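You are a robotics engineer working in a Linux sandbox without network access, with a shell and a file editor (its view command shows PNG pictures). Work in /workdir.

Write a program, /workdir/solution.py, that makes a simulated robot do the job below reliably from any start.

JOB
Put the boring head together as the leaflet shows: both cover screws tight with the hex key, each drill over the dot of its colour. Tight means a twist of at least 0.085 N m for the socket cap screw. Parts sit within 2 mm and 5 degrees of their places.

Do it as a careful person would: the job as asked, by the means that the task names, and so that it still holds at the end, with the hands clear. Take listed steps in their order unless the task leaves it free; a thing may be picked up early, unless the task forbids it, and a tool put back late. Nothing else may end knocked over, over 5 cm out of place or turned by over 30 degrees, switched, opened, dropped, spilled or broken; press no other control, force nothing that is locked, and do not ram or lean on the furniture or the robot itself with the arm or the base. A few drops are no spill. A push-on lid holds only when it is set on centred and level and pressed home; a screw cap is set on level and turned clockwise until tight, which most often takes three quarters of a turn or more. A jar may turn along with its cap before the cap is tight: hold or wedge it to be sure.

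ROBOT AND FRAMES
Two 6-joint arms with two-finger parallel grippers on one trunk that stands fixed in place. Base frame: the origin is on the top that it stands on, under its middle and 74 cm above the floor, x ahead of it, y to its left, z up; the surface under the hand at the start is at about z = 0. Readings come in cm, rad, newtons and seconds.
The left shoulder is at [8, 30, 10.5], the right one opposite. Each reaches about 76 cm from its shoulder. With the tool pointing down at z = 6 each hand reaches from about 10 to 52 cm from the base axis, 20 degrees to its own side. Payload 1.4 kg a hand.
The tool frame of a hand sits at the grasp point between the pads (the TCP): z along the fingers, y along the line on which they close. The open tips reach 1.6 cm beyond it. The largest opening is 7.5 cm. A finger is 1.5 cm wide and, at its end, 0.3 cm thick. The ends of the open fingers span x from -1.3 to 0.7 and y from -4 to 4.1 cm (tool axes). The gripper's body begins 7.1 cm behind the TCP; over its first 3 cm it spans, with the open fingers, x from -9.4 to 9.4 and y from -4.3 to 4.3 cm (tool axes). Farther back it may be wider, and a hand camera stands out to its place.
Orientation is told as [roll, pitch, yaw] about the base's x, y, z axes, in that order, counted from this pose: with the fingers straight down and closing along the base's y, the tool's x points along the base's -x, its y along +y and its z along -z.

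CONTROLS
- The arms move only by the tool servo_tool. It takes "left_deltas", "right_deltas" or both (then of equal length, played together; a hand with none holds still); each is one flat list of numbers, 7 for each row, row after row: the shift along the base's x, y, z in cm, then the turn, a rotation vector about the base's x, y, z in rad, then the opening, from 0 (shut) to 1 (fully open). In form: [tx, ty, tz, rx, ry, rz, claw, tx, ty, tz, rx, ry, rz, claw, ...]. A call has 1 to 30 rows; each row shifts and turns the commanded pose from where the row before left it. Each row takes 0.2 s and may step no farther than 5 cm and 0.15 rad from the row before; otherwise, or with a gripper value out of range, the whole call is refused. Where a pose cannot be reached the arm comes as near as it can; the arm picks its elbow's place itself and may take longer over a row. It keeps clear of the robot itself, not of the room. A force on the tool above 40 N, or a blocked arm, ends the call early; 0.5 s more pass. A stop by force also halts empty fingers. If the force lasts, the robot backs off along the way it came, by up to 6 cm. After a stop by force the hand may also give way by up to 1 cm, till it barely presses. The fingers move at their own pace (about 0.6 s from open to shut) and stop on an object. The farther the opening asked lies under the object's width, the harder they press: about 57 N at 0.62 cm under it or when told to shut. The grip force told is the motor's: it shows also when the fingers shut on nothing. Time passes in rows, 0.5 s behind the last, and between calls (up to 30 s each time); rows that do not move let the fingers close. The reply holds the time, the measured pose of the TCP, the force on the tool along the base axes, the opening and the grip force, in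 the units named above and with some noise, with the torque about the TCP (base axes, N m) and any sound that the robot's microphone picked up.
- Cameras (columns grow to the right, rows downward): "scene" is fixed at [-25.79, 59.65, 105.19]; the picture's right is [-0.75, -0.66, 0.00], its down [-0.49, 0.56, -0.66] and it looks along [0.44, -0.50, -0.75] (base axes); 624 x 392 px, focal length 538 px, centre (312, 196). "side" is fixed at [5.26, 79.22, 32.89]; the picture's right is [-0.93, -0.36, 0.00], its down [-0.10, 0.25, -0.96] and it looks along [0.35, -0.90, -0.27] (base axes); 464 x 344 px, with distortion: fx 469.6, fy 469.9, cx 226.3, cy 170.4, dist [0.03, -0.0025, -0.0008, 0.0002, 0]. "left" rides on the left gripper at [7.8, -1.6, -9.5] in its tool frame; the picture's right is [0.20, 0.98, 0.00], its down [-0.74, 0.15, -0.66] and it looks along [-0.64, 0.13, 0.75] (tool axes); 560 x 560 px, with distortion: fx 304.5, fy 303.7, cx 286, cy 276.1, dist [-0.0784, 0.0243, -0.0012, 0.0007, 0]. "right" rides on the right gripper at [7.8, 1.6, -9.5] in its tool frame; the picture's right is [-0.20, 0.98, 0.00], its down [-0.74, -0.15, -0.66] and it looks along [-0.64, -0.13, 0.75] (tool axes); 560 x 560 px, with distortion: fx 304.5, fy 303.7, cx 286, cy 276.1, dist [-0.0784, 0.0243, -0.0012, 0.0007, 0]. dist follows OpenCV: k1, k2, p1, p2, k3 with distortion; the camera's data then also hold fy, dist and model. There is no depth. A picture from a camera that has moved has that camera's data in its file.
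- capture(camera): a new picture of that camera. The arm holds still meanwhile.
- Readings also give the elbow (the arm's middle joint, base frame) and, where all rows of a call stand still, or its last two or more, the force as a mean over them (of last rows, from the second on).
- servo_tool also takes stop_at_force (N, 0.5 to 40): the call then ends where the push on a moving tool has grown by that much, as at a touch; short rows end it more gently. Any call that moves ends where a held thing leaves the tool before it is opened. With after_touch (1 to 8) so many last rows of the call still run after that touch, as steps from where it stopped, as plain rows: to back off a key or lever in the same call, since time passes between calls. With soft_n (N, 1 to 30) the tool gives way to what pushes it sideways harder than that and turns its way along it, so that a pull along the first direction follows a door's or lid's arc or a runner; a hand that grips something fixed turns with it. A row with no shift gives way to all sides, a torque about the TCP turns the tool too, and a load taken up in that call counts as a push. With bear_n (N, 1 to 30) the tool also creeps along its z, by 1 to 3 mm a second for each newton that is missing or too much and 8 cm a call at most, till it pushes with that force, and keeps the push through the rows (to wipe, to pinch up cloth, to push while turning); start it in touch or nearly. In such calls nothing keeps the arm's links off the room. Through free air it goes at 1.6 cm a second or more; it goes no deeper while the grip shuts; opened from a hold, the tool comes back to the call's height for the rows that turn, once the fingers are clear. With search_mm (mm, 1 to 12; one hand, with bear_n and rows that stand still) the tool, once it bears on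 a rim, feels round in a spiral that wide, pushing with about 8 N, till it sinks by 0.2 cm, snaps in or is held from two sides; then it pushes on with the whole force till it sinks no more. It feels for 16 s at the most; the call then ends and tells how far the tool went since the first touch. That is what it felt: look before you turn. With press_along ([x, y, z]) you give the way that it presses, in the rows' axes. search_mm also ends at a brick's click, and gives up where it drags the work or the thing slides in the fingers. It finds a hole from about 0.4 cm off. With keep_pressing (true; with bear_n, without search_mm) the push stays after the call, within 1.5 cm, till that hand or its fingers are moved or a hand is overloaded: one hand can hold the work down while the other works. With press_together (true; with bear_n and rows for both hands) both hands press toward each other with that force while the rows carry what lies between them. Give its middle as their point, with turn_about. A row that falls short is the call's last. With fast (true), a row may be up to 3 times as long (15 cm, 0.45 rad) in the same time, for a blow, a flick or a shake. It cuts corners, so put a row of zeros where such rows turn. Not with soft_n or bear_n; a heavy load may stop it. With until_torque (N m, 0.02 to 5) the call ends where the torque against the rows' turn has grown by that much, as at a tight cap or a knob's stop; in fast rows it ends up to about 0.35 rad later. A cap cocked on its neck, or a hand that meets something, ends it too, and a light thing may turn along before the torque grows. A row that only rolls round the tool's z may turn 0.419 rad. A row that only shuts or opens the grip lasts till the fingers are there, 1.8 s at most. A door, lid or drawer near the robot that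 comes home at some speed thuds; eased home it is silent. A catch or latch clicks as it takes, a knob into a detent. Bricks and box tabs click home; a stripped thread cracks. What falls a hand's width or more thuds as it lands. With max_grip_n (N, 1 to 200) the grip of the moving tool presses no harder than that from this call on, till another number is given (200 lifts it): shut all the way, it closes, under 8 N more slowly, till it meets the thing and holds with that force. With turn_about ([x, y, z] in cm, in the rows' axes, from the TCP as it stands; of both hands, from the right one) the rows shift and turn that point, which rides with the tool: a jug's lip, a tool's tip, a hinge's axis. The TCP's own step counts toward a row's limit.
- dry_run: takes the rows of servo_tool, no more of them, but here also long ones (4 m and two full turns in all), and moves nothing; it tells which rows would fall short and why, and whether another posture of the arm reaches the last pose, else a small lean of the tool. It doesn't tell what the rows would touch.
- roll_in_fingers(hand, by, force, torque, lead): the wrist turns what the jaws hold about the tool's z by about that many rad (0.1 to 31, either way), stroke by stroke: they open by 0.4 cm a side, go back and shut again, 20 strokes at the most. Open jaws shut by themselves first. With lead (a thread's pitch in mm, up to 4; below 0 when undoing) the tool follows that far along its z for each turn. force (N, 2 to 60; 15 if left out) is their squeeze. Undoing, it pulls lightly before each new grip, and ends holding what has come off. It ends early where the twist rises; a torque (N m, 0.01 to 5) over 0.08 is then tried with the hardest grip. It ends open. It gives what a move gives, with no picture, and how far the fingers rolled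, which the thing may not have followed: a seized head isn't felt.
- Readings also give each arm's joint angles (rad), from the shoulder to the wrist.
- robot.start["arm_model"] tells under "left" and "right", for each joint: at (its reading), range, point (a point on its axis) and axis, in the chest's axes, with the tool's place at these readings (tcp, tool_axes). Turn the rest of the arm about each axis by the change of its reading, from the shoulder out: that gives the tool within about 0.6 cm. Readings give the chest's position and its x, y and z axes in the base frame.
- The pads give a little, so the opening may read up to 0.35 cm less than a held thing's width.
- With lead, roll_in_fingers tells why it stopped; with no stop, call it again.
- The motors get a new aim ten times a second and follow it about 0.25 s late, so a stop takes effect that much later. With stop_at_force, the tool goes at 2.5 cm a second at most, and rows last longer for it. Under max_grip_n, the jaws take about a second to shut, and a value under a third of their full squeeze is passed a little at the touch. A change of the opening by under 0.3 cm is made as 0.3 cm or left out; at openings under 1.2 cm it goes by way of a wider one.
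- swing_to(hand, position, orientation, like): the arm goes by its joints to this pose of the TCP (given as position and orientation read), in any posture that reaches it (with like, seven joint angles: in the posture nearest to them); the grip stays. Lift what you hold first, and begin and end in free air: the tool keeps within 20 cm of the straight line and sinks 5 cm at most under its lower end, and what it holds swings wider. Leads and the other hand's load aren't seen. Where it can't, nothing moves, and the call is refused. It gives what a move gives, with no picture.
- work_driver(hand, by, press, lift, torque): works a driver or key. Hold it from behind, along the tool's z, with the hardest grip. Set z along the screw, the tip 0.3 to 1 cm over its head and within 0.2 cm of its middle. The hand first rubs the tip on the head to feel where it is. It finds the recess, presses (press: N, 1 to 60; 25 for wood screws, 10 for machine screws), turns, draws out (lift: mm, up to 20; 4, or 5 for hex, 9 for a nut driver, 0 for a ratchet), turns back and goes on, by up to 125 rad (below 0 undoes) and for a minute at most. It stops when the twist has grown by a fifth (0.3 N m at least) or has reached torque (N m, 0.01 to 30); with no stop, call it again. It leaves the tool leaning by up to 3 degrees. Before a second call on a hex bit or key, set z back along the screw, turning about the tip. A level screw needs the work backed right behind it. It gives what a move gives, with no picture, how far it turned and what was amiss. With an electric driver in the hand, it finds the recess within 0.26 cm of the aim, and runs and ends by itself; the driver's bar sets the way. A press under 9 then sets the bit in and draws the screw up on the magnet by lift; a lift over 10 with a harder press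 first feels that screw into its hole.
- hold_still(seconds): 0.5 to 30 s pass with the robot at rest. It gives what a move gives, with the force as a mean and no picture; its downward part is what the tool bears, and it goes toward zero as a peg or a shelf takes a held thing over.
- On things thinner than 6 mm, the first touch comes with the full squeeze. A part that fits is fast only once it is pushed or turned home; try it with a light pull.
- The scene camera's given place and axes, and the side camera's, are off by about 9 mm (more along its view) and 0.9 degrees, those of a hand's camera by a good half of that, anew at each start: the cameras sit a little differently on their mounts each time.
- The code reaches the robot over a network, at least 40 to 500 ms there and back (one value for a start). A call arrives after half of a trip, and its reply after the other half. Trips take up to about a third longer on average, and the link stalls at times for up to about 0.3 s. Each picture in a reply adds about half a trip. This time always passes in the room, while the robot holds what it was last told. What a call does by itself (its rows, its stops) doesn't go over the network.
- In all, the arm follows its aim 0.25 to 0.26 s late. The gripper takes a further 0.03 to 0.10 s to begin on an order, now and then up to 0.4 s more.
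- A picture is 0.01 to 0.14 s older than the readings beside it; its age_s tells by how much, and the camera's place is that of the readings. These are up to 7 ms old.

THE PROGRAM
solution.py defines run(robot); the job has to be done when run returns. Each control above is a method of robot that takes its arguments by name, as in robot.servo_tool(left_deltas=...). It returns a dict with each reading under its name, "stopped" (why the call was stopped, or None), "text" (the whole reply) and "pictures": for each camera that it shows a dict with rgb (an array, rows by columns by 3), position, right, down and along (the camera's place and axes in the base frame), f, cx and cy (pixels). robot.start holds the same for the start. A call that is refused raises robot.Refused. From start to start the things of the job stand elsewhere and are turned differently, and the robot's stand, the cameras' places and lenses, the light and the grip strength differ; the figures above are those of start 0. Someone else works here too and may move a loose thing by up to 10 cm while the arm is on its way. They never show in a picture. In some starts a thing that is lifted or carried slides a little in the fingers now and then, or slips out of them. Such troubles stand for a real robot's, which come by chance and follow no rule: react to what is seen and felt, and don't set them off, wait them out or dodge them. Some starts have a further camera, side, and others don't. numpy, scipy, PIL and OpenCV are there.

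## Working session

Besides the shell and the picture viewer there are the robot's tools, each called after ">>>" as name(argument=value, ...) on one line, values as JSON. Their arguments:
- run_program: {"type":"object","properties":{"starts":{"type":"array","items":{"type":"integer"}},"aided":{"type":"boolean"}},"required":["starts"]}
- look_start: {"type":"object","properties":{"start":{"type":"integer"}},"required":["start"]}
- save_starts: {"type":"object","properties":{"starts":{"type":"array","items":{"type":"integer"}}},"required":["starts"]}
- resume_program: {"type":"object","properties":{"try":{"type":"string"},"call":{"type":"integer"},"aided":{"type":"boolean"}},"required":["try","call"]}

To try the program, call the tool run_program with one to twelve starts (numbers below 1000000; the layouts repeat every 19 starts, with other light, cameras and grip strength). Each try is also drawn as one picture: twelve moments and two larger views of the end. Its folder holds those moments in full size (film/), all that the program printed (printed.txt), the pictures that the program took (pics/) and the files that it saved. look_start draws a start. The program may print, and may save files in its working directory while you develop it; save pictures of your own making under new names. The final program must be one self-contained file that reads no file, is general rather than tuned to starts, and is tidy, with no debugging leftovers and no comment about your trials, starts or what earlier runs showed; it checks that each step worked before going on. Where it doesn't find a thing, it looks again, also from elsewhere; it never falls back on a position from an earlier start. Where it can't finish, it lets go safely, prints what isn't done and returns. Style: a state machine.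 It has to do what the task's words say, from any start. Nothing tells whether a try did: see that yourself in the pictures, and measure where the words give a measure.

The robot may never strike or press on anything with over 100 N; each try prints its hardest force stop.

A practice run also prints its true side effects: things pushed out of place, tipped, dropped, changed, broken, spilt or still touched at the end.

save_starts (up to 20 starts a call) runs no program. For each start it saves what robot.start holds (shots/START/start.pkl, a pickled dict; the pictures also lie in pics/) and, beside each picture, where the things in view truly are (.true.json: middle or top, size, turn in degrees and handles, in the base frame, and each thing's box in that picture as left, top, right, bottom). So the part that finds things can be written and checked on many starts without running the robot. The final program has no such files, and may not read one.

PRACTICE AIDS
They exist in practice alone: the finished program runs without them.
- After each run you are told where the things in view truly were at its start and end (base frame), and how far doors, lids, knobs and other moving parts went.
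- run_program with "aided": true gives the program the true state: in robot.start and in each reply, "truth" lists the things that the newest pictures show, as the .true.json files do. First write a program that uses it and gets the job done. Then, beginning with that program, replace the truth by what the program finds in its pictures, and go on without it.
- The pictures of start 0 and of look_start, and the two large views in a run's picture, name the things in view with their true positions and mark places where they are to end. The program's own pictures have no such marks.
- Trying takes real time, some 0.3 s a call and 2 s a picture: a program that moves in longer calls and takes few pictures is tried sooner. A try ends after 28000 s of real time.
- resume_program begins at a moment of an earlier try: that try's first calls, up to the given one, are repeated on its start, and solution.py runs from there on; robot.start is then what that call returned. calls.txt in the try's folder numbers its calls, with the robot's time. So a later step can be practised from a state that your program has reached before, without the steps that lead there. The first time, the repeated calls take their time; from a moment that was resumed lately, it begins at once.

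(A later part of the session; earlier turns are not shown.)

```bash
cd /workdir; cat src/g_*.py
```

```text
# ---------------------------------------------------------------------------
# The bench: what is known of the things on it, kept up to date from every picture
# ---------------------------------------------------------------------------

SEARCH_X, SEARCH_Y = (-28.0, 24.0), (-54.0, 52.0)
PARKED = {"left": np.array([1.15, -0.1, 1.75, 1.1, 0.0, 0.0]), "right": np.array([-1.15, -0.1, 1.75, 1.1, 0.0, 0.0])}
LOOKOUTS = ((13, 17, 0.0), (20, 20, 0.25), (29, 19, 0.35), (27, 15, 0.0), (38, 15, 0.25), (46, 15, 0.45))   # reach, height and lean of the tool


def is_searched(places):
    """Whether places lie on the part of the table around the mat, and not behind the leaflet."""
    x, y = places[..., 0], places[..., 1]
    return (x > SEARCH_X[0]) & (x < np.where(abs(y) < 24, 17, SEARCH_X[1])) & (y > SEARCH_Y[0]) & (y < SEARCH_Y[1])


def locate_kit(data):
    """The kit's frame in the base frame, from a picture of a fixed camera, or None."""
    picture, kit, cell, materials = Picture(data), kit_shape(np.eye(4)), 0.5, (MAT, WOOD, GREEN)
    ground = np.moveaxis(np.mgrid[-25:100:cell, -90:90:cell, 1.5:2], 0, -1)[:, :, 0]
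    pixels = picture.project(ground)
    seen = np.dstack([(picture.rate(pixels, m) > 0.3) & picture.shows(pixels, 0) for m in materials]).astype(np.float32)
    plan = np.moveaxis(np.mgrid[-24:24:cell, -50:50:cell, -999:-998], 0, -1)[:, :, 0]
    expected = kit.materials[kit.cast(1000 * UP, unit(plan.reshape(-1, 3)))[1]].reshape(plan.shape[:2])
    template = np.dstack([np.where(expected == m, 3.0 if m == GREEN else 1.0, -0.7) for m in materials]).astype(np.float32)
    middle, best = (plan.shape[1] / 2, plan.shape[0] / 2), (-math.inf, None)
    for yaw in np.arange(-0.45, 0.46, 0.05):
        turned = cv2.warpAffine(template, cv2.getRotationMatrix2D(middle, math.degrees(yaw), 1), plan.shape[1::-1])
        _, score, _, (col, row) = cv2.minMaxLoc(cv2.matchTemplate(seen, turned, cv2.TM_CCORR))
        best = max(best, (score, shift(*(ground[row, col] - plan[0, 0])[:2]) @ rz(yaw)), key=lambda pair: pair[0])
    T = best[1]
    fit = fit_edges(kit, T, spreads((1, 1, 0.6), (0.01, 0.01, 0.03)), T[:3, 3], picture, COVER.shape.placed(T @ COVER_STRIPS), (5, 3, 2, 1))
    return shift(*fit.pose[:2, 3]) @ rz(yaw_of(fit.pose)) if fit.support > 0.3 else None


def at_rest(kind, T, spread, housing):
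    """The pose of rest that a part near the pose T is in, and the twists about its middle by which it may differ from that."""
    tilt, heading, middle = tilt_of(T), heading_of(T), apply(T, kind.middle)
    for seat in housing.seats[kind]:
        gap = difference(T, kind.aligned(seat.pose, T))
        if norm(gap[:2]) < 0.4 and -0.8 < gap[2] < seat.depth - 0.2 and norm(gap[3:]) < 0.15:
            return shift(z=gap[2]) @ kind.aligned(seat.pose, T), spreads((0.05, 0.05, 0.2), 0.015)
    for socket in kind.sockets:
        if kind is KEY and tilt < 0.25 and norm(socket.pose[:3, 3] - T[:3, 3]) < 0.8:
            freedom = spreads(0.02, (0.05, 0.05, 0.1))
            freedom[:3] += np.cross(freedom[3:].T, kind.middle - 0.6 * UP).T
            return shift_by(socket.pose[:3, 3] + 0.6 * (UP - T[:3, 2]) - T[:3, 3]) @ T, freedom
        if kind.is_round and tilt < 0.2 and norm(apply(socket.pose, kind.middle) - middle) < 0.45:
            return socket.pose, spreads((0.08, 0.08, 0.03), 0.025)
    for level in (0, MAT_TOP):
        rest = kind.resting(min(kind.tilts, key=lambda t: abs(t - tilt)), heading, (*middle[:2], level))
        if kind.is_round and angle(rest[:3, 2], T[:3, 2]) < 0.2 and abs(apply(rest, kind.middle)[2] - middle[2]) < 0.3:
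            return rest, spreads((spread, spread, 0.02), (0.01, 0.01, 0.6 * spread), rz(heading))
    return T, spreads((spread, spread, 0.15), (0.02, 0.02, 0.08) if kind is COVER else (0.1, 0.12, 0.2), rz(heading))


def fit_resting(kind, T, spread, housing, picture, others, sigmas):
    guess, freedom = at_rest(kind, T, spread, housing)
    return fit_edges(kind.shape, guess, freedom, apply(guess, kind.middle), picture, others, sigmas)


class Spotter:
    """Finds parts in a picture where the known things don't explain its colours."""

    def __init__(self, picture, housing, fixtures, parts):
        self.picture, self.housing, self.known = picture, housing, fixtures + parts
        self.tops = Shape([solid for solid in self.known if not solid[0] and solid[3] != UNKNOWN])
        backdrop = picture.likelihood[[MAT, WOOD, WHITE]].max(0) + 0.03
        self.evidence = {m: np.log((picture.likelihood[m] + 0.03) / backdrop).clip(-0.4 if m in (STEEL, HOLE) else -1.5, 1.5)
                         for m in (BRASS, RED, BLACK, YELLOW, STEEL, HOLE)}
        self.free = np.ones(picture.sight.shape, np.uint8)
        for solid in fixtures:
            if solid[3] == WOOD and solid[2].max() < BACKDROP_SIZE:
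                self.paint(Shape([solid]).outline, 0)
                self.paint(Shape([solid]).outline * (1, 1, 0) + UP * (solid[1][2, 3] + solid[2][2]), 1, 0)
        self.cover_up([solid for solid in self.known if solid[3] not in (MAT, WOOD, UNKNOWN)])
        self.free[picture.sight < FAR] = 0

    def paint(self, points, value, rim=4):
        points = points[apply(inv(self.picture.pose), points)[:, 2] > 1]
        if len(points):
            hull = cv2.convexHull(np.rint(self.picture.project(points)).astype(np.int32))
            cv2.fillConvexPoly(self.free, hull, value)
            cv2.polylines(self.free, [hull], True, 0, max(rim, 1))

    def cover_up(self, solids):
        for solid in solids:
            self.paint(Shape([solid]).outline, 0)

    def blobs(self, mask, least, most):
        """The middles and masks of the unexplained patches on the bench whose area is within limits, the largest first."""
        mask = cv2.morphologyEx(mask.astype(np.uint8) * self.free, cv2.MORPH_CLOSE, np.ones((3, 3)))
        _, labels, stats, centres = cv2.connectedComponentsWithStats(mask)
        places = self.picture.on_plane(centres[1:], 3.5)
        distances = norm(places - self.picture.eye)
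        areas = stats[1:, cv2.CC_STAT_AREA] * (distances / self.picture.f) ** 2
        good = (areas > least) & (areas < most) & (distances < 55) & is_searched(places)
        return [(centres[k + 1], labels == k + 1) for k in np.argsort(-areas * good)[:12] if good[k]]

    def resting(self, kind, pixel):
        """The poses on a top in which a part would show its colour at a pixel."""
        for tilt in kind.tilts:
            upright = kind.resting(tilt, 0, (0, 0, 0))
            place = self.picture.on_plane(pixel, apply(upright, kind.mark)[2] + MAT_TOP)
            for level in set(self.tops.heights(place + 0.7 * np.vstack([np.eye(3)[:2], -np.eye(3)[:2]])).round(1)):
                for heading in np.arange(0, 2 * math.pi, math.pi / 8) if 0 < tilt < math.pi else (0.0,):
                    mark = apply(rz(heading) @ upright, kind.mark)
                    yield shift_by(self.picture.on_plane(pixel, mark[2] + level) - mark) @ rz(heading) @ upright
        for socket in kind.sockets * (kind is KEY):
            mark = apply(socket.pose, kind.mark)
            if norm(self.picture.on_plane(pixel, mark[2]) - mark) < 3:
                yield from socket.pose @ rz(np.arange(0, math.pi, math.pi / 12))

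    def propped(self, kind, pixel):
        """The same for a part that leans on something: turned any way, and as far back as there is room for it."""
        known, eye, ray = Shape(self.known), self.picture.eye, self.picture.rays([pixel])
        depths = known.cast(eye, ray)[0] - np.arange(0, 7, 0.25)
        turns = rz(np.arange(0, 2 * math.pi, math.pi / 8))[:, None] @ ry(np.arange(0.35, 3, 0.35)) @ shift_by(-kind.mark)
        poses = shift_by(eye + depths[:, None] * ray) @ turns.reshape(-1, 1, 4, 4)
        has_room = known.distance(apply(poses, kind.shape.skin), 0.2).min(-1) > -0.08
        return [row[free.argmax()] for row, free in zip(poses, has_room) if free.any() and depths[0] < 36]

    def rate(self, kind, T, play):
        """How much of the picture a part explains at the best of a few small shifts, and that pose.

        It is 0 unless the part shows its colour and what is around it doesn't.
        """
        picture, shape = self.picture, Shape(kind.shape.placed(T))
        pixels = picture.project(apply(T, kind.shape.outline))
        if picture.shows(pixels, FAR / 2).mean() < 0.8:
            return 0.0, T
        spacing = max(1.2, math.sqrt(np.prod(np.ptp(pixels, axis=0)) / 400))
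        low, high = pixels.min(0) - 4 * spacing, pixels.max(0) + 4 * spacing
        grid = np.moveaxis(np.mgrid[low[0]:high[0]:spacing, low[1]:high[1]:spacing], 0, -1)
        materials = shape.materials[shape.cast(picture.eye, picture.rays(grid.reshape(-1, 2)))[1]].reshape(grid.shape[:2])
        inside = (materials != UNKNOWN).astype(np.uint8)
        around = grid[cv2.dilate(inside, np.ones((7, 7))) > cv2.dilate(inside, np.ones((3, 3)))]
        grid, materials = grid[inside > 0], materials[inside > 0]
        shifts = np.mgrid[-3:4, -3:4, 0:1].reshape(3, -1).T * play / 3
        moves = picture.project(apply(T, kind.middle) + shifts) - picture.project(apply(T, kind.middle))
        votes = np.zeros((len(moves), len(grid)))
        for material in set(materials):
            where = picture.index(grid[materials == material] + moves[:, None])
            votes[:, materials == material] = self.evidence[material][where] * self.free[where]
        best, where = votes.sum(1).argmax(), picture.index(around + moves[votes.sum(1).argmax()])
        shown = votes[best, materials == kind.colour].sum() > 0.45 * (materials == kind.colour).sum()
        alone = (self.evidence[kind.colour][where] > 0.3)[self.free[where] > 0].sum() < 0.2 * self.free[where].sum()
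        return shown * alone * votes[best].sum() * spacing ** 2, shift_by(shifts[best]) @ T

    def confirm(self, rated, spread):
        """The part whose edges and colours fit best, out of rows of score, pose and kind; or None."""
        best, best_merit = None, 0
        top = sorted(rated, key=lambda row: -row[0])[:4]
        for score, T, kind in top:
            if score > 0.75 * top[0][0] > 0:
                fit = fit_resting(kind, T, spread, self.housing, self.picture, self.known, (3, 1.5, 1))
                merit = fit.support * score * (1.15 if abs(tilt_of(fit.pose) - kind.tilts[0]) < 0.3 else 1)
                has_room = spread < 0.2 or kind is KEY or Shape(self.known).distance(apply(fit.pose, kind.shape.outline), 1).min() > -0.25
                is_clear = fit.is_good and fit.count >= 20 and fit.support > (0.68 if kind.colour == BLACK else 0.58)     # shadows are black too
                if is_clear and fit.strain < 4 and has_room and merit > best_merit:
                    best, best_merit = Part(kind, fit.pose), merit
        return best and self.accept(best)

    def accept(self, part):
        part.update(part.pose, norm(part.middle - self.picture.eye), self.housing)
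        self.known = self.known + part.solids
        self.cover_up(part.solids)
        return part

    def find_cover(self):
        """Tries the places where the cover may have been let go of, and large patches of bare metal."""
        picture, seat, fits = self.picture, self.housing.seats[COVER][0], []
        guesses = [COVER_STRIPS, seat.pose, shift(z=seat.depth) @ seat.pose]
        is_metal = picture.likelihood[[STEEL, WHITE]].max(0) > 0.1 + picture.likelihood[[MAT, WOOD]].max(0)
        ground = picture.on_plane(np.moveaxis(np.indices(is_metal.shape)[::-1], 0, -1), 2.5)
        for _, patch in self.blobs(is_metal & is_searched(ground), 15, 250)[:3]:
            middle, sides, turn = cv2.minAreaRect(ground[patch][:, :2].astype(np.float32))
            guesses.append(shift(*middle, 1.7) @ rz(math.radians(turn + 90 * (sides[0] > sides[1]))))
        for T in guesses:
            middle = apply(T, COVER.middle)
            freedom = np.c_[spreads((1, 2.5, 0.3), (0.05, 0.25, 0.08), T), np.r_[2.5 * unit(picture.eye - middle), 0, 0, 0]]
            for start in (T, fit_colours(COVER.shape, T, freedom, middle, picture, self.known)):
                fits.append(fit_edges(COVER.shape, start, freedom / 3, middle, picture, self.known, (6, 3, 1.5, 1)))
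        fits = [fit for fit in fits if fit.count > 120 and fit.support > 0.68
                and Shape(self.known).distance(apply(fit.pose, COVER.shape.outline), 1).min() > -0.4]
        return fits and self.accept(Part(COVER, max(fits, key=lambda fit: fit.found * fit.support ** 2).pose))

    def parts(self, missed):
        """The parts that show anew. For the kinds that are missed, it also tries the poses that only a fall leads to."""
        found = [self.find_cover()] if COVER in missed else []
        found += [self.confirm([(*self.rate(kind, socket.pose, 0.15), kind)], 0.1) for kind in KINDS if kind.is_round for socket in kind.sockets
                  if norm(socket.pose[:3, 3] - self.picture.eye) < 50
                  and abs(Shape(self.known).distance(apply(socket.pose, kind.middle + UP * 0.7), 1)) > 0.5]
        for colour in (BRASS, YELLOW, RED, BLACK):
            for pixel, patch in self.blobs((self.evidence[colour] > 0.9) & (self.picture.likelihood[colour] > 0.15), 0.25, 30):
                for guesses, kinds in ((self.resting, KINDS), (self.propped, missed)):
                    if self.free[patch].mean() > 0.5:
                        found.append(self.confirm([(*self.rate(kind, T, 0.3 * kind.grips[0].width + 0.2), kind) for kind in kinds
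                                                   if kind.colour == colour for T in guesses(kind, pixel)], 0.25))
        return [part for part in found if part]


class Bench:
    def __init__(self, robot, kit_in_base):
        self.hands = [Hand(robot, name, kit_in_base) for name in ("left", "right")]
        self.surroundings = LEAFLET + Shape(ROBOT_FEET).placed(inv(kit_in_base))
        self.housing = Housing()
        self.parts = [Part(COVER, COVER_STRIPS)]
        self.midway = inv(kit_in_base)[1, 3]    # the y between the two arms
        self.redness = np.zeros(len(DOTS))
        self.surveyed = False
        self.empty_grasps = []      # where the fingers have shut on nothing
        self.sample = Picture(robot.start["pictures"]["left"])      # stands for pictures that are not taken yet
        self.sample.pose = self.hands[0].calibration.mount
        hide_behind_gripper(self.sample, FULL_OPENING)
        self.cells = np.mgrid[SEARCH_X[0]:SEARCH_X[1]:2, SEARCH_Y[0]:SEARCH_Y[1]:2].reshape(2, -1).T
        self.cells = np.c_[self.cells, Shape(BOARD.solids + HOUSING.solids + self.solids()).heights(self.cells) + 0.4]
        self.unseen = np.zeros(len(self.cells))     # how much it is worth to look at each cell
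        self.suspect_everywhere()

    @property
    def fixtures(self):
        return BOARD.solids + self.housing.solids + self.surroundings

    @property
    def holder(self):
        return next((hand for hand in self.hands if hand.held), None)

    @property
    def unread_dots(self):
        return (abs(self.redness) < 1.0) | ((self.redness > 0).sum() != RED_DRILL.count)

    def loose(self, kind):
        return [part for part in self.parts if part.kind is kind and not part.seat]

    def seated(self, seat):
        return next((part for part in self.parts if part.seat is seat), None)

    def lacks(self, kind):
        parts = self.parts + [hand.held for hand in self.hands if hand.held]
        return sum(part.kind is kind for part in parts) < kind.count

    def is_fast(self, part):
        """Whether a seated part is kept in its place by its thread or by later parts."""
        later = {SPINDLE: COVER, COVER: SCREW}.get(part.kind)
        return part.tight or (part.seat and any(other.kind is later and other.seat for other in self.parts))

    def in_the_way(self, kind, place):
        """The loose parts that lie where a part has to go down into a place."""
        points = apply(shift(z=np.linspace(0, place.depth + 1, 5)) @ place.pose, kind.shape.outline)
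        return [part for part in self.parts if not part.seat and Shape(part.solids).distance(points, 1).min() < 0.15]

    def solids(self, without=()):
        return [solid for part in self.parts if part not in without for solid in part.solids]

    def room(self, without=()):
        """Everything that a hand has to keep off. Loose parts get a skin, as they tip over at a touch."""
        solids = self.fixtures + ([] if self.surveyed else [box((-20, 17), (-45, 45), (0, 10.5), UNKNOWN)])
        for part in self.parts:
            if part not in without:
                solids += [(is_round, frame, size + (0 if part.seat else 0.25), material)
                           for is_round, frame, size, material in part.solids if size.min() > 0.02]
        return Shape(solids)

    def stopovers(self, part):
        """Places at which a part can be left for a while: free sockets, and free spots of the mat."""
        kind, others = part.kind, Shape(self.solids([part]))
        for socket in kind.sockets:
            if others.distance(socket.pose[:3, 3] + UP * 1.5, 1) > 0.9:
                for yaw in np.arange(0, math.pi, math.pi / 6) if kind is KEY else (0,):
                    yield Place(socket.pose @ rz(yaw), socket.depth)
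        for spot, space in self.free_spots(part, self.midway + np.array([-16, -8, 0, 8, 16])):
            for tilt in kind.stopover_tilts * (space > 2.5):
                for heading in np.arange(0, 2 * math.pi, math.pi / 4) if tilt else (0,):
                    yield Place(kind.resting(tilt, heading, spot))

    def free_spots(self, part, ys):
        """For each y, a spot near it on the near half of the mat that has room for a part, and how much room that is."""
        spots = np.mgrid[MAT_X[0] + 3:0, MAT_Y[0] + 3:MAT_Y[1] - 3, 2:3].reshape(3, -1).T
        things = Shape([solid for solid in self.room([part]).solids if solid[2].max() < 30])
        space = things.distance(spots, 8)
        for y in ys:
            best = (np.minimum(space, 4.5 if part.kind.is_round else 8) - 0.15 * abs(spots[:, 1] - y)).argmax()
            yield (*spots[best, :2], MAT_TOP), float(space[best])

    def travel(self, hand, goal):
        """Takes a hand to joint angles by a clear way, after parking the other one."""
        for other in self.hands:
            if other is not hand:
                self.park(other)
        self.follow(hand, find_route(self.room(), hand, goal))

    def park(self, hand):
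        if abs(hand.joints - PARKED[hand.name]).max() > 0.15:
            self.follow(hand, find_route(self.room(), hand, PARKED[hand.name]))

    def follow(self, hand, path):
        """The last stretch is a call of its own where it leads close to things: it starts from where the arm truly got."""
        gone = sweep(path)
        tight = clearance(self.room(), hand, path[-1:], hand.balls())[0] < BERTH
        for leg in np.split(path[1:], [np.searchsorted(gone[1:], gone[-1] - 3.5)] if tight else []):
            if len(leg) and hand.drive(leg):
                raise Trouble(f"the {hand.name} hand met something on its way")

    def look(self, hand, is_touching=False):
        """Takes a picture and finds the camera's pose from the kit. An arm that touches something bends, so nothing is learnt from it."""
        picture, calibration = hand.capture(), hand.calibration
        expected = picture.pose = hand.pose @ calibration.mount
        covariance = calibration.uncertainty(hand.joints, hand.ways) + is_touching * spreads(0.05, 0.003) ** 2
        doubt = math.sqrt(np.trace(covariance[3:, 3:])) * picture.f
        kit, others = kit_shape(self.housing.pose), self.surroundings + self.solids()
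        if hand.held:
            others += hand.held.kind.shape.placed(hand.pose @ hand.held.pose)
        if doubt > 6:
            T = fit_colours(kit, np.eye(4), np.linalg.cholesky(covariance), picture.eye, picture, others)
            picture.pose = inv(T) @ picture.pose

        def fit_camera(shape, hiding=()):
            return fit_edges(shape, np.eye(4), 2.5 * np.linalg.cholesky(covariance), picture.eye, picture, others + list(hiding),
                             (6, 3, 2, 1) if doubt > 2 else (2.5, 1.5, 1))

        fit = fit_camera(kit)
        if doubt <= 6 and self.surveyed:
            pose = self.find_housing(picture, fit_camera(BOARD, self.housing.solids), others)
            if abs(apply(pose, DOTS) - apply(self.housing.pose, DOTS)).max() > 0.05:
                slid = fit_camera(kit_shape(pose))
                if slid.support > fit.support + 0.016:
                    fit = slid
                    self.move_housing(pose)
        picture.trusted = doubt < 4 and fit.count <= 200
        if fit.support > 0.55 and fit.count > (300 if doubt > 6 else 60):
            picture.pose, picture.trusted = inv(fit.pose) @ picture.pose, True
            if not is_touching:
                calibration.learn(hand.joints, hand.ways, picture.pose, fit.covariance)
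        else:
            picture.pose = expected
        return picture

    def find_housing(self, picture, board, others):
        """The housing's pose on the board, given the fit of that to a picture. Where it doesn't show well, its pose as it was."""
        eye, others, guess = picture.eye, BOARD.placed(board.pose) + others, board.pose @ self.housing.pose
        slides = self.housing.slides(eye)
        freedom = np.c_[slides, np.linalg.cholesky(board.covariance)]
        fit = fit_edges(HOUSING, guess, freedom, eye, picture, others, (8, 4, 2, 1))
        if fit.is_bad and fit.count > 150:
            guess = fit_colours(HOUSING, guess, 12 * slides, eye, picture, BOARD.solids)
            fit = fit_edges(HOUSING, guess, freedom, eye, picture, BOARD.solids, (8, 4, 2, 1))
        if fit.count < 150 or fit.support < 0.6:
            return self.housing.pose
        pose = twisted(inv(board.pose) @ guess, slides @ fit.amounts[:3], eye)
        return shift(*pose[:2, 3]) @ rz(yaw_of(pose))

    def move_housing(self, pose):
        for part in self.parts:
            if part.seat:
                part.pose = pose @ inv(self.housing.pose) @ part.pose
        self.housing.pose = pose

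    def take_stock(self, picture, in_hand=()):
        """Follows the parts that a picture should show, forgets those that are gone and adds new ones."""
        if not picture.trusted:
            return
        fixtures, doubted = self.fixtures + list(in_hand), {}
        for part in [part for part in self.parts if not self.is_fast(part)]:
            distance = norm(part.middle - picture.eye)
            fit = fit_resting(part.kind, part.pose, 0.4, self.housing, picture, fixtures + self.solids([part]), (4, 2, 1))
            if part.seat:
                part.doubts = part.doubts + 1 if fit.is_bad and distance < 25 else part.doubts * (not fit.is_good)
                if part.doubts >= 3:
                    part.seat, doubted[part] = None, False
            elif fit.is_good and distance < max(part.seen_from * 1.1, 20):
                part.update(fit.pose, distance, self.housing)
            elif fit.count >= 20 and not fit.is_good:
                doubted[part] = fit.is_bad and distance < 40
        sure = [solid for part in self.parts if part not in doubted for solid in part.solids]
        missed = [kind for kind in KINDS if (self.surveyed and self.lacks(kind)) or any(part.kind is kind for part in doubted)]
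        for found in Spotter(picture, self.housing, fixtures, sure).parts(missed):
            same = [part for part in doubted if part.kind.colour == found.kind.colour and norm(part.middle - found.middle) < 2.2]
            is_real = sum(norm(place - found.middle) < 0.7 for place in self.empty_grasps) < 2
            if is_real and all(doubted[part] or found.seen_from < 1.3 * part.seen_from for part in same):
                doubted.update((part, True) for part in same)
                self.parts.append(found)
        for part in [part for part, gone in doubted.items() if gone]:
            self.parts.remove(part)
            self.suspect(part.middle)
        scene = Shape(fixtures + self.solids())
        clear = self.in_sight(picture, scene, self.cells)
        framed = picture.shows(picture.project(self.cells), FAR / 2)
        self.unseen *= 1 - np.where(clear, 0.85, 0.3 * framed) * self.view_quality(picture, self.cells)
        clear = self.dots_in_sight(picture, scene)
        pixels = picture.project(apply(self.housing.pose, DOTS[clear]))
        self.redness[clear] += picture.rate(pixels, RED) - picture.rate(pixels, BLACK)

    def suspect(self, place):
        """Makes the cells around a place worth a look again, as a part has got away from there."""
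        self.unseen = np.maximum(self.unseen, 3 * np.exp(-norm(self.cells[:, :2] - place[:2]) / 7) * is_searched(self.cells))

    def suspect_everywhere(self):
        off_mat = np.maximum(abs(self.cells[:, :2] - (0, np.mean(MAT_Y))) - (MAT_X[1], np.ptp(MAT_Y) / 2), 0)
        self.unseen = np.maximum(self.unseen, np.exp(-norm(off_mat) / 4) * is_searched(self.cells) * np.where(self.cells[:, 2] > 1.5, 0.4, 1))

    @staticmethod
    def in_sight(picture, scene, points):
        distance = norm(points - picture.eye)
        return picture.shows(picture.project(points), distance) & (scene.cast(picture.eye, unit(points - picture.eye))[0] > distance - 0.1)

    def dots_in_sight(self, picture, scene):
        dots = apply(self.housing.pose, DOTS)
        return self.in_sight(picture, scene, dots) & (unit(picture.eye - dots)[:, 0] < -0.25) & (norm(picture.eye - dots) < 45)

    @staticmethod
    def view_quality(picture, points):
        toward = picture.eye - points
        return np.interp(norm(toward), (35, 55), (1, 0)) * np.interp(unit(toward)[:, 2], (0.35, 0.6), (0, 1))

    def worth_for_search(self, picture):
        return self.unseen @ (self.view_quality(picture, self.cells) * picture.shows(picture.project(self.cells), FAR / 2))

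    def worth_for_dots(self, picture):
        return (self.dots_in_sight(picture, Shape(self.solids())) & self.unread_dots).sum()

    def worth_for_check(self, picture):
        middles = np.array([part.middle for part in self.parts if not self.is_fast(part)])
        return np.interp(norm(middles - picture.eye), (23, 26), (1, 0)) @ picture.shows(picture.project(middles), FAR / 2)

    def best_lookout(self, hands, worth):
        """The hand and the joint angles of the view that is worth most, for the least travel."""
        room, views = self.room(), []
        poses = np.array([rz(azimuth) @ shift(reach, 0, height - 10.5) @ ry(-lean) @ rz(roll) @ DOWN for reach, height, lean in LOOKOUTS
                          for azimuth in np.arange(-1.2, 1.21, 0.3) for roll in (-0.7, 0, 0.7)])
        for hand in hands:
            joints = inverse(poses)
            joints = joints[(joint_margin(joints) > JOINT_RESERVE) & (clearance(room, hand, joints, hand.balls()) >= BERTH - 0.2)]
            for q, T in zip(joints, hand.calibration.tool(joints)):
                self.sample.pose, travel = T @ hand.calibration.mount, abs(q - hand.joints).max()
                views.append((worth(self.sample) * (travel > 0.2) / (3 + travel), hand, q))
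        return max(views, key=lambda view: view[0])[1:]
```

```bash
cd /workdir; cat src/h_*.py src/i_*.py
```

```text
# ---------------------------------------------------------------------------
# Taking a part up and setting it down
# ---------------------------------------------------------------------------

# Where a part is tried around a hole, one after another: along and across the camera's view, which shows the latter better
TRIALS = [(0.0, 0.0)] * 3 + [(1.3 * r * math.cos(2.4 * k), 0.9 * r * math.sin(2.4 * k)) for k, r in enumerate(np.linspace(0.06, 0.2, 12))]
STRETCH = 0.8       # how far a part is sent below where it is: that makes the push when it is stopped
ARM_GIVE = 0.15     # how much too low it then reads


def trial_offset(hand, number):
    view = (hand.pose @ hand.calibration.mount)[:3, 2]
    return apply(rz(math.atan2(view[1], view[0])), (*TRIALS[number % len(TRIALS)], 0))[:2]


def find_held(bench, hand, picture):
    """Refits the held part to a picture. Tells whether it is still between the fingers."""
    kind, tool = hand.held.kind, picture.pose @ inv(hand.calibration.mount)
    guess, others = tool @ hand.held.pose, bench.fixtures + bench.solids()
    pivot, downward = apply(guess, UP * hand.grip.height), np.r_[UP - tool[:3, 1] * tool[2, 1], 0, 0, 0]
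    firm = fit_edges(kind.shape, guess, spreads(0.025, 0.008, tool), pivot, picture, others, (2, 1))
    slid = fit_edges(kind.shape, guess, np.c_[spreads((0.07, 0.04, 0.07), (0.012, 0.15, 0.012), tool), 0.4 * downward], pivot,
                     picture, others, (12, 6, 3, 1.5, 1))
    fit = firm if firm.support > slid.support - 0.12 and firm.strain < 5 else slid
    if fit.support > 0.45:
        hand.held.pose = inv(tool) @ fit.pose
    return fit.support > 0.45


def look_at_held(bench, hand):
    """Tells how far the held part's foot has moved in the fingers since the last look."""
    before, picture = hand.held.pose, bench.look(hand)
    if not find_held(bench, hand, picture):
        raise Trouble(f"the {hand.held.kind.name} is not as it should be in the {hand.name} hand")
    return norm(hand.held.pose[:3, 3] - before[:3, 3])


def range_by_touch(bench, hand, height):
    """A picture shows the ray on which the held part's foot is; that it bears on a top of known height tells where on that ray."""
    picture = bench.look(hand, is_touching=True)
    if picture.trusted and find_held(bench, hand, picture):
        tool = picture.pose @ inv(hand.calibration.mount)
        foot = apply(tool, hand.held.pose[:3, 3])
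        error = (foot - picture.eye) * (height - foot[2]) / (foot[2] - picture.eye[2])
        if norm(error) < 0.45:
            hand.held.pose = inv(tool) @ shift_by(error) @ tool @ hand.held.pose


def take_up(bench, part, carry):
    hand, grip, kind = carry.hand, carry.grip, part.kind

    def tool(height):
        return shift(z=height) @ kind.aligned(part.pose, carry.take) @ inv(carry.hold)

    def check():
        before = part.middle
        bench.take_stock(bench.look(hand))
        if part not in bench.parts or part.seat or norm(part.middle - before) > 1.0:
            raise Trouble(f"the {kind.name} is not as it was")
        if np.isinf(Grasp(hand, grip, carry.hold[None]).costs(bench.room([part]), kind, kind.aligned(part.pose, carry.take)[None], -0.12)):
            raise Trouble(f"there is no room for the fingers at the {kind.name}")

    hand.open_to(grip.opening)
    bench.travel(hand, hand.joints_for(tool(kind.lift)))
    check()
    hand.settle(tool(kind.lift), 0.25, tries=2)
    hand.move_to(tool(0.3))
    check()
    hand.settle(tool(0), 0.1, tries=3)
    hold = inv(hand.pose) @ kind.aligned(part.pose, carry.take)
    hand.open_to(0)
    bench.parts.remove(part)
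    if not -0.4 < hand.width - grip.width < 0.25:
        trouble = Trouble(f"the fingers closed to {hand.width:.2f} cm on the {kind.name}")
        if hand.width < 0.15:
            bench.empty_grasps.append(part.middle)
        hand.open_to(grip.opening)
        bench.suspect(part.middle)
        raise trouble
    pinched = apply(hold, UP * grip.height)     # the fingers centre the part and turn it square to their faces
    hold = twisted(hold, np.r_[0, -pinched[1], 0, rotvec(turn_onto(hold[:3, :3] @ carry.hold[1, :3], np.eye(3)[1]))], pinched)
    hand.held, hand.grip = Part(kind, hold), grip
    hand.rise(kind.lift)
    look_at_held(bench, hand)


def bring_over(bench, hand, place):
    """Brings the held part to just over a place, or over the mouth of its hole."""
    def tool(height):
        return shift(z=height) @ place.pose @ inv(hand.held.pose)

    kind = hand.held.kind
    bench.travel(hand, hand.joints_for(tool(max(kind.lift, place.depth + 0.8))))
    look_at_held(bench, hand)
    if np.isinf(Grasp(hand, hand.grip, hand.held.pose[None]).costs(bench.room(), kind, place.pose[None], -0.12)):
        raise Trouble(f"the {kind.name} has slid in the fingers")
    hand.settle(tool(max(kind.lift, place.depth + 0.8)), 0.25, tries=2)
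    hand.move_to(tool(place.depth + 0.4))
    look_at_held(bench, hand)


class Insertion:
    """Puts the held part into a hole by touch. Positions count from the part's place."""

    def __init__(self, bench, hand, place):
        self.bench, self.hand, self.place = bench, hand, place
        self.spot = np.zeros(2)
        self.home = min(place.depth / 2, 0.45)      # a part that is stopped below this height is home

    def tool(self, height):
        return shift(*self.spot, height) @ self.place.pose @ inv(self.hand.held.pose)

    @property
    def position(self):
        return (self.hand.pose @ self.hand.held.pose)[:3, 3] - self.place.pose[:3, 3]

    def run(self):
        """Dips the part at the hole's mouth, here and there, till it sinks in and goes home."""
        hand, depth = self.hand, self.place.depth
        for number in range(len(TRIALS)):
            self.spot = trial_offset(hand, number)
            hand.move_to(self.tool(depth + 0.3))
            if number % 4 == 2:
                look_at_held(self.bench, hand)
            hand.settle(self.tool(depth + 0.3), 0.1, tries=1)
            height = self.sink()
            for wiggle in range(5):
                if self.home <= height < depth - 0.5:
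                    hand.move_to(self.tool(height), touching=True)
                    self.spot = self.position[:2] + 0.1 * np.array([math.cos(2.5 * wiggle), math.sin(2.5 * wiggle)])
                    height = self.sink()
            hand.move_to(self.tool(self.position[2] - 0.2), touching=True)
            if height < self.home:
                return
            if number % 4 == 0 and height >= depth - 0.5:
                range_by_touch(self.bench, hand, self.place.pose[2, 3] + depth)
        hand.move_to(self.tool(depth + 0.5))
        raise Trouble(f"the {hand.held.kind.name} does not go in")

    def sink(self):
        """Lowers the part stretch by stretch till it is stopped, and tells at what height."""
        while True:
            before = self.position[2]
            self.hand.move_to(self.tool(max(before - STRETCH, -STRETCH)), step=0.4, touching=True)
            if self.position[2] > before - 0.35:
                return self.position[2] + ARM_GIVE


def set_down(hand, place):
    hand.move_to(shift(z=-0.2) @ place.pose @ inv(hand.held.pose), step=0.3, touching=True)


def let_go(bench, hand):
    """Opens the fingers, withdraws and looks at the part that was left."""
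    part = Part(hand.held.kind, hand.pose @ hand.held.pose)
    hand.held = None
    hand.open_to(hand.grip.opening)
    bench.parts.append(part)
    hand.rise(part.kind.lift)
    bench.take_stock(bench.look(hand))


def nudge(bench, part, push):
    """Pushes a part along stretch by stretch, and no farther than it goes easily."""
    hand, over = push.hand, shift(z=3.2) @ push.start
    hand.open_to(0)
    bench.travel(hand, hand.joints_for(over))
    bench.look(hand)
    hand.settle(over, 0.25, tries=2)
    hand.move_to(shift(z=0.3) @ push.start)
    hand.settle(push.start, 0.1, tries=2)
    along, gone = unit(push.way), 0.0
    while gone < norm(push.way) - 0.3:
        hand.move_to(shift_by((gone + STRETCH) * along) @ push.start, step=0.4, touching=True)
        before, gone = gone, (hand.pose - push.start)[:3, 3] @ along
        if gone < before + 0.15:
            break
    hand.move_to(shift_by((gone - 0.4) * along) @ push.start)
    hand.rise(5)
    hand.open_to(FULL_OPENING)
    bench.parts.remove(part)
    bench.suspect(part.middle + push.way)
    bench.take_stock(bench.look(hand))


def lay_down(bench, hand):
    """Lowers a part, however it sits in the fingers, till it meets a free spot of the mat, and lets go of it there."""
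    kind = hand.held.kind
    spot, _ = next(bench.free_spots(hand.held, [bench.midway + (14 if hand.name == "left" else -14)]))
    over = shift(*spot[:2], MAT_TOP + kind.length + 4) @ rz(math.pi / 2 * (kind is COVER)) @ DOWN
    options = hand.calibration.joints(over @ rz(np.array([0, math.pi])))
    bench.travel(hand, options[joint_margin(options).argmax()])
    over = hand.pose
    for depth in np.arange(0.5, over[2, 3] - MAT_TOP - 1.8, 0.5):
        if hand.slide(shift(z=-depth) @ over, touching=True) or hand.pose[2, 3] > over[2, 3] - depth + 0.3:
            break
    hand.held = None
    hand.open_to(FULL_OPENING if kind is COVER else hand.grip.opening + 1.5)
    hand.rise(kind.lift)
    bench.suspect(over[:3, 3])
    bench.take_stock(bench.look(hand))


# ---------------------------------------------------------------------------
# Driving a screw with the key
# ---------------------------------------------------------------------------

SIXTH_TURN = math.pi / 3
SOCKET_DEPTH = 0.37
KEY_PRESS = 0.8         # how far below the head's top the key's tip is sent
STIFF_TWIST = 0.12      # N m: a stroke stops when the twist has grown by this much
FINAL_TWIST = 0.32      # N m as read, of which the wrist's friction makes up to 0.1


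def longest_stroke(hand, hold, centre):
    """The key's spin at the start of the longest stroke that an arm can make over a screw, and that stroke."""
    spins = np.arange(48) * SIXTH_TURN / 8
    poses = shift(*centre, np.array([4.8, 6.4]))[:, None] @ rz(spins) @ inv(hold)
    margins = joint_margin(hand.calibration.joints(poses)).min(0)
    for sixths in (3, 2):
        worst = np.min([np.roll(margins, k) for k in range(8 * sixths + 1)], 0)
        if worst.max() > 0.04:
            return spins[worst.argmax()], sixths * SIXTH_TURN
    return 0.0, 0.0


def driving_station(place):
    """The station of the key over a screw: it needs a grip on the handle and an arm that can make a good stroke."""
    def costs(grasp):
        strokes = [longest_stroke(grasp.hand, hold, place.pose[:2, 3])[1] * (grasp.grip is HANDLE_GRIP) for hold in grasp.holds]
        return np.array([[4 * (math.pi / stroke - 1) if stroke else np.inf] * 2 for stroke in strokes])

    return Station(place, KEY.spins(place.pose), cache(costs))


class Driver:
    """Turns a screw home stroke by stroke, drawing the key out of the socket for each way back."""

    def __init__(self, bench, hand, screw):
        self.bench, self.hand, self.screw = bench, hand, screw
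        self.offset = np.zeros(2)       # of the screw from its seat, as the key's tip reads in it
        self.top = screw.pose[2, 3] + SCREW.length      # of the head, as the key's tip reads on it
        self.start, self.stroke = longest_stroke(hand, hand.held.pose, self.centre)
        self.spin, self.misses, self.strokes = self.start, 0, 0

    def tool(self, place, height, spin):
        return shift(*place, height) @ rz(spin) @ inv(self.hand.held.pose)

    @property
    def centre(self):
        return self.screw.seat.pose[:2, 3] + self.offset

    @property
    def tip(self):
        return (self.hand.pose @ self.hand.held.pose)[:3, 3]

    @property
    def engaged(self):
        return -0.55 < self.tip[2] - self.top < -0.22 and norm(self.tip[:2] - self.centre) < 0.35

    def turn(self, place, height, spin, **options):
        path = [self.hand.joints_for(T) for T in self.tool(place, height, np.linspace(self.spin, spin, 20)[1:])]
        stopped, self.spin = self.hand.drive(path, turn=0.14, touching=True, **options), spin
        if stopped:
            self.spin += math.remainder(yaw_of(self.hand.pose @ self.hand.held.pose) - spin, 2 * math.pi)
        return stopped

    def dip(self, place):
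        self.hand.settle(self.tool(place, self.top + 0.4, self.spin), 0.06, tries=3)
        self.hand.move_to(self.tool(place, self.top - KEY_PRESS, self.spin), step=0.4, touching=True)

    def draw_out(self):
        self.hand.move_to(self.tool(self.centre, self.top + 0.6, self.spin))

    def measure_screw(self):
        """Takes the screw's height from a picture, as its axis is known. Tells whether it showed well enough."""
        bench, hand, screw = self.bench, self.hand, self.screw
        picture = bench.look(hand)
        others = bench.fixtures + bench.solids([screw]) + KEY.shape.placed(hand.pose @ hand.held.pose)
        guess = shift(z=(TIGHT_SCREW_FOOT - screw.seat.pose[2, 3]) / 2) @ screw.seat.pose
        fit = fit_edges(SCREW.shape, guess, spreads((0.02, 0.02, 0.3), 0.005), guess[:3, 3], picture, others, (4, 2, 1))
        if picture.trusted and fit.is_good:
            screw.pose = fit.pose
        return picture.trusted and fit.is_good

    def approach(self):
        self.bench.travel(self.hand, self.hand.joints_for(self.tool(self.centre, self.top + 2.0, self.start)))
        look_at_held(self.bench, self.hand)
        self.feel_top()

    def feel_top(self):
        """Touches the head beside its socket, which tells how high it reads, and where the key's tip truly is."""
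        self.hand.move_to(self.tool(self.centre, self.top + 2.0, self.spin))
        is_measured = self.measure_screw()
        self.dip(self.centre + (0.3, 0))
        if is_measured:
            range_by_touch(self.bench, self.hand, self.screw.pose[2, 3] + SCREW.length)
        self.top = self.tip[2]
        self.draw_out()

    def make_stroke(self):
        """Tells whether the stroke ended on a rise of the twist."""
        if look_at_held(self.bench, self.hand) > 0.2 or self.misses % 4 == 3:
            self.feel_top()
        place = self.centre + trial_offset(self.hand, self.misses)
        self.dip(place)
        landed = self.tip[:2]
        stiff = self.turn(place, self.top - KEY_PRESS, self.start - SIXTH_TURN, until_torque=STIFF_TWIST)
        if not self.engaged:
            self.misses += 1
            return False
        self.offset += (landed - self.centre) * (0.5 if self.strokes else 1)
        self.misses, self.strokes = 0, self.strokes + 1
        if not stiff:
            stiff = self.turn(self.centre, self.top - KEY_PRESS, self.start - self.stroke, until_torque=STIFF_TWIST)
        if self.engaged:
            self.top = self.tip[2] + SOCKET_DEPTH
        return bool(stiff)

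    def pull_tight(self):
        """Turns on in small steps. Tells whether the twist got as high as it should within the stroke."""
        self.hand.move_to(self.tool(self.centre, self.top - KEY_PRESS, self.spin), touching=True)
        twists = [0.0]
        while min(twists[-2:]) < FINAL_TWIST:
            if self.spin - 0.08 < self.start - self.stroke or self.turn(self.centre, self.top - KEY_PRESS, self.spin - 0.08):
                return False
            twists.append(self.hand.reply[self.hand.name + "_torque"][2])
        return self.engaged

    def ease_off(self):
        """Lets the arm's twist go, so that the key comes out of the socket freely."""
        self.turn(self.centre, self.tip[2], self.spin + 0.1)

    def go_back(self):
        self.draw_out()
        self.turn(self.centre, self.top + 0.6, self.start)

    def check_seated(self):
        """Lifts the key off and makes sure that the screw's head does not stand proud of the cover."""
        self.draw_out()
        self.hand.rise(1.5)
        if self.measure_screw() and self.screw.pose[2, 3] > TIGHT_SCREW_FOOT + 0.2:
            raise Trouble("the screw is stiff before it is home")
        self.screw.tight = True
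```

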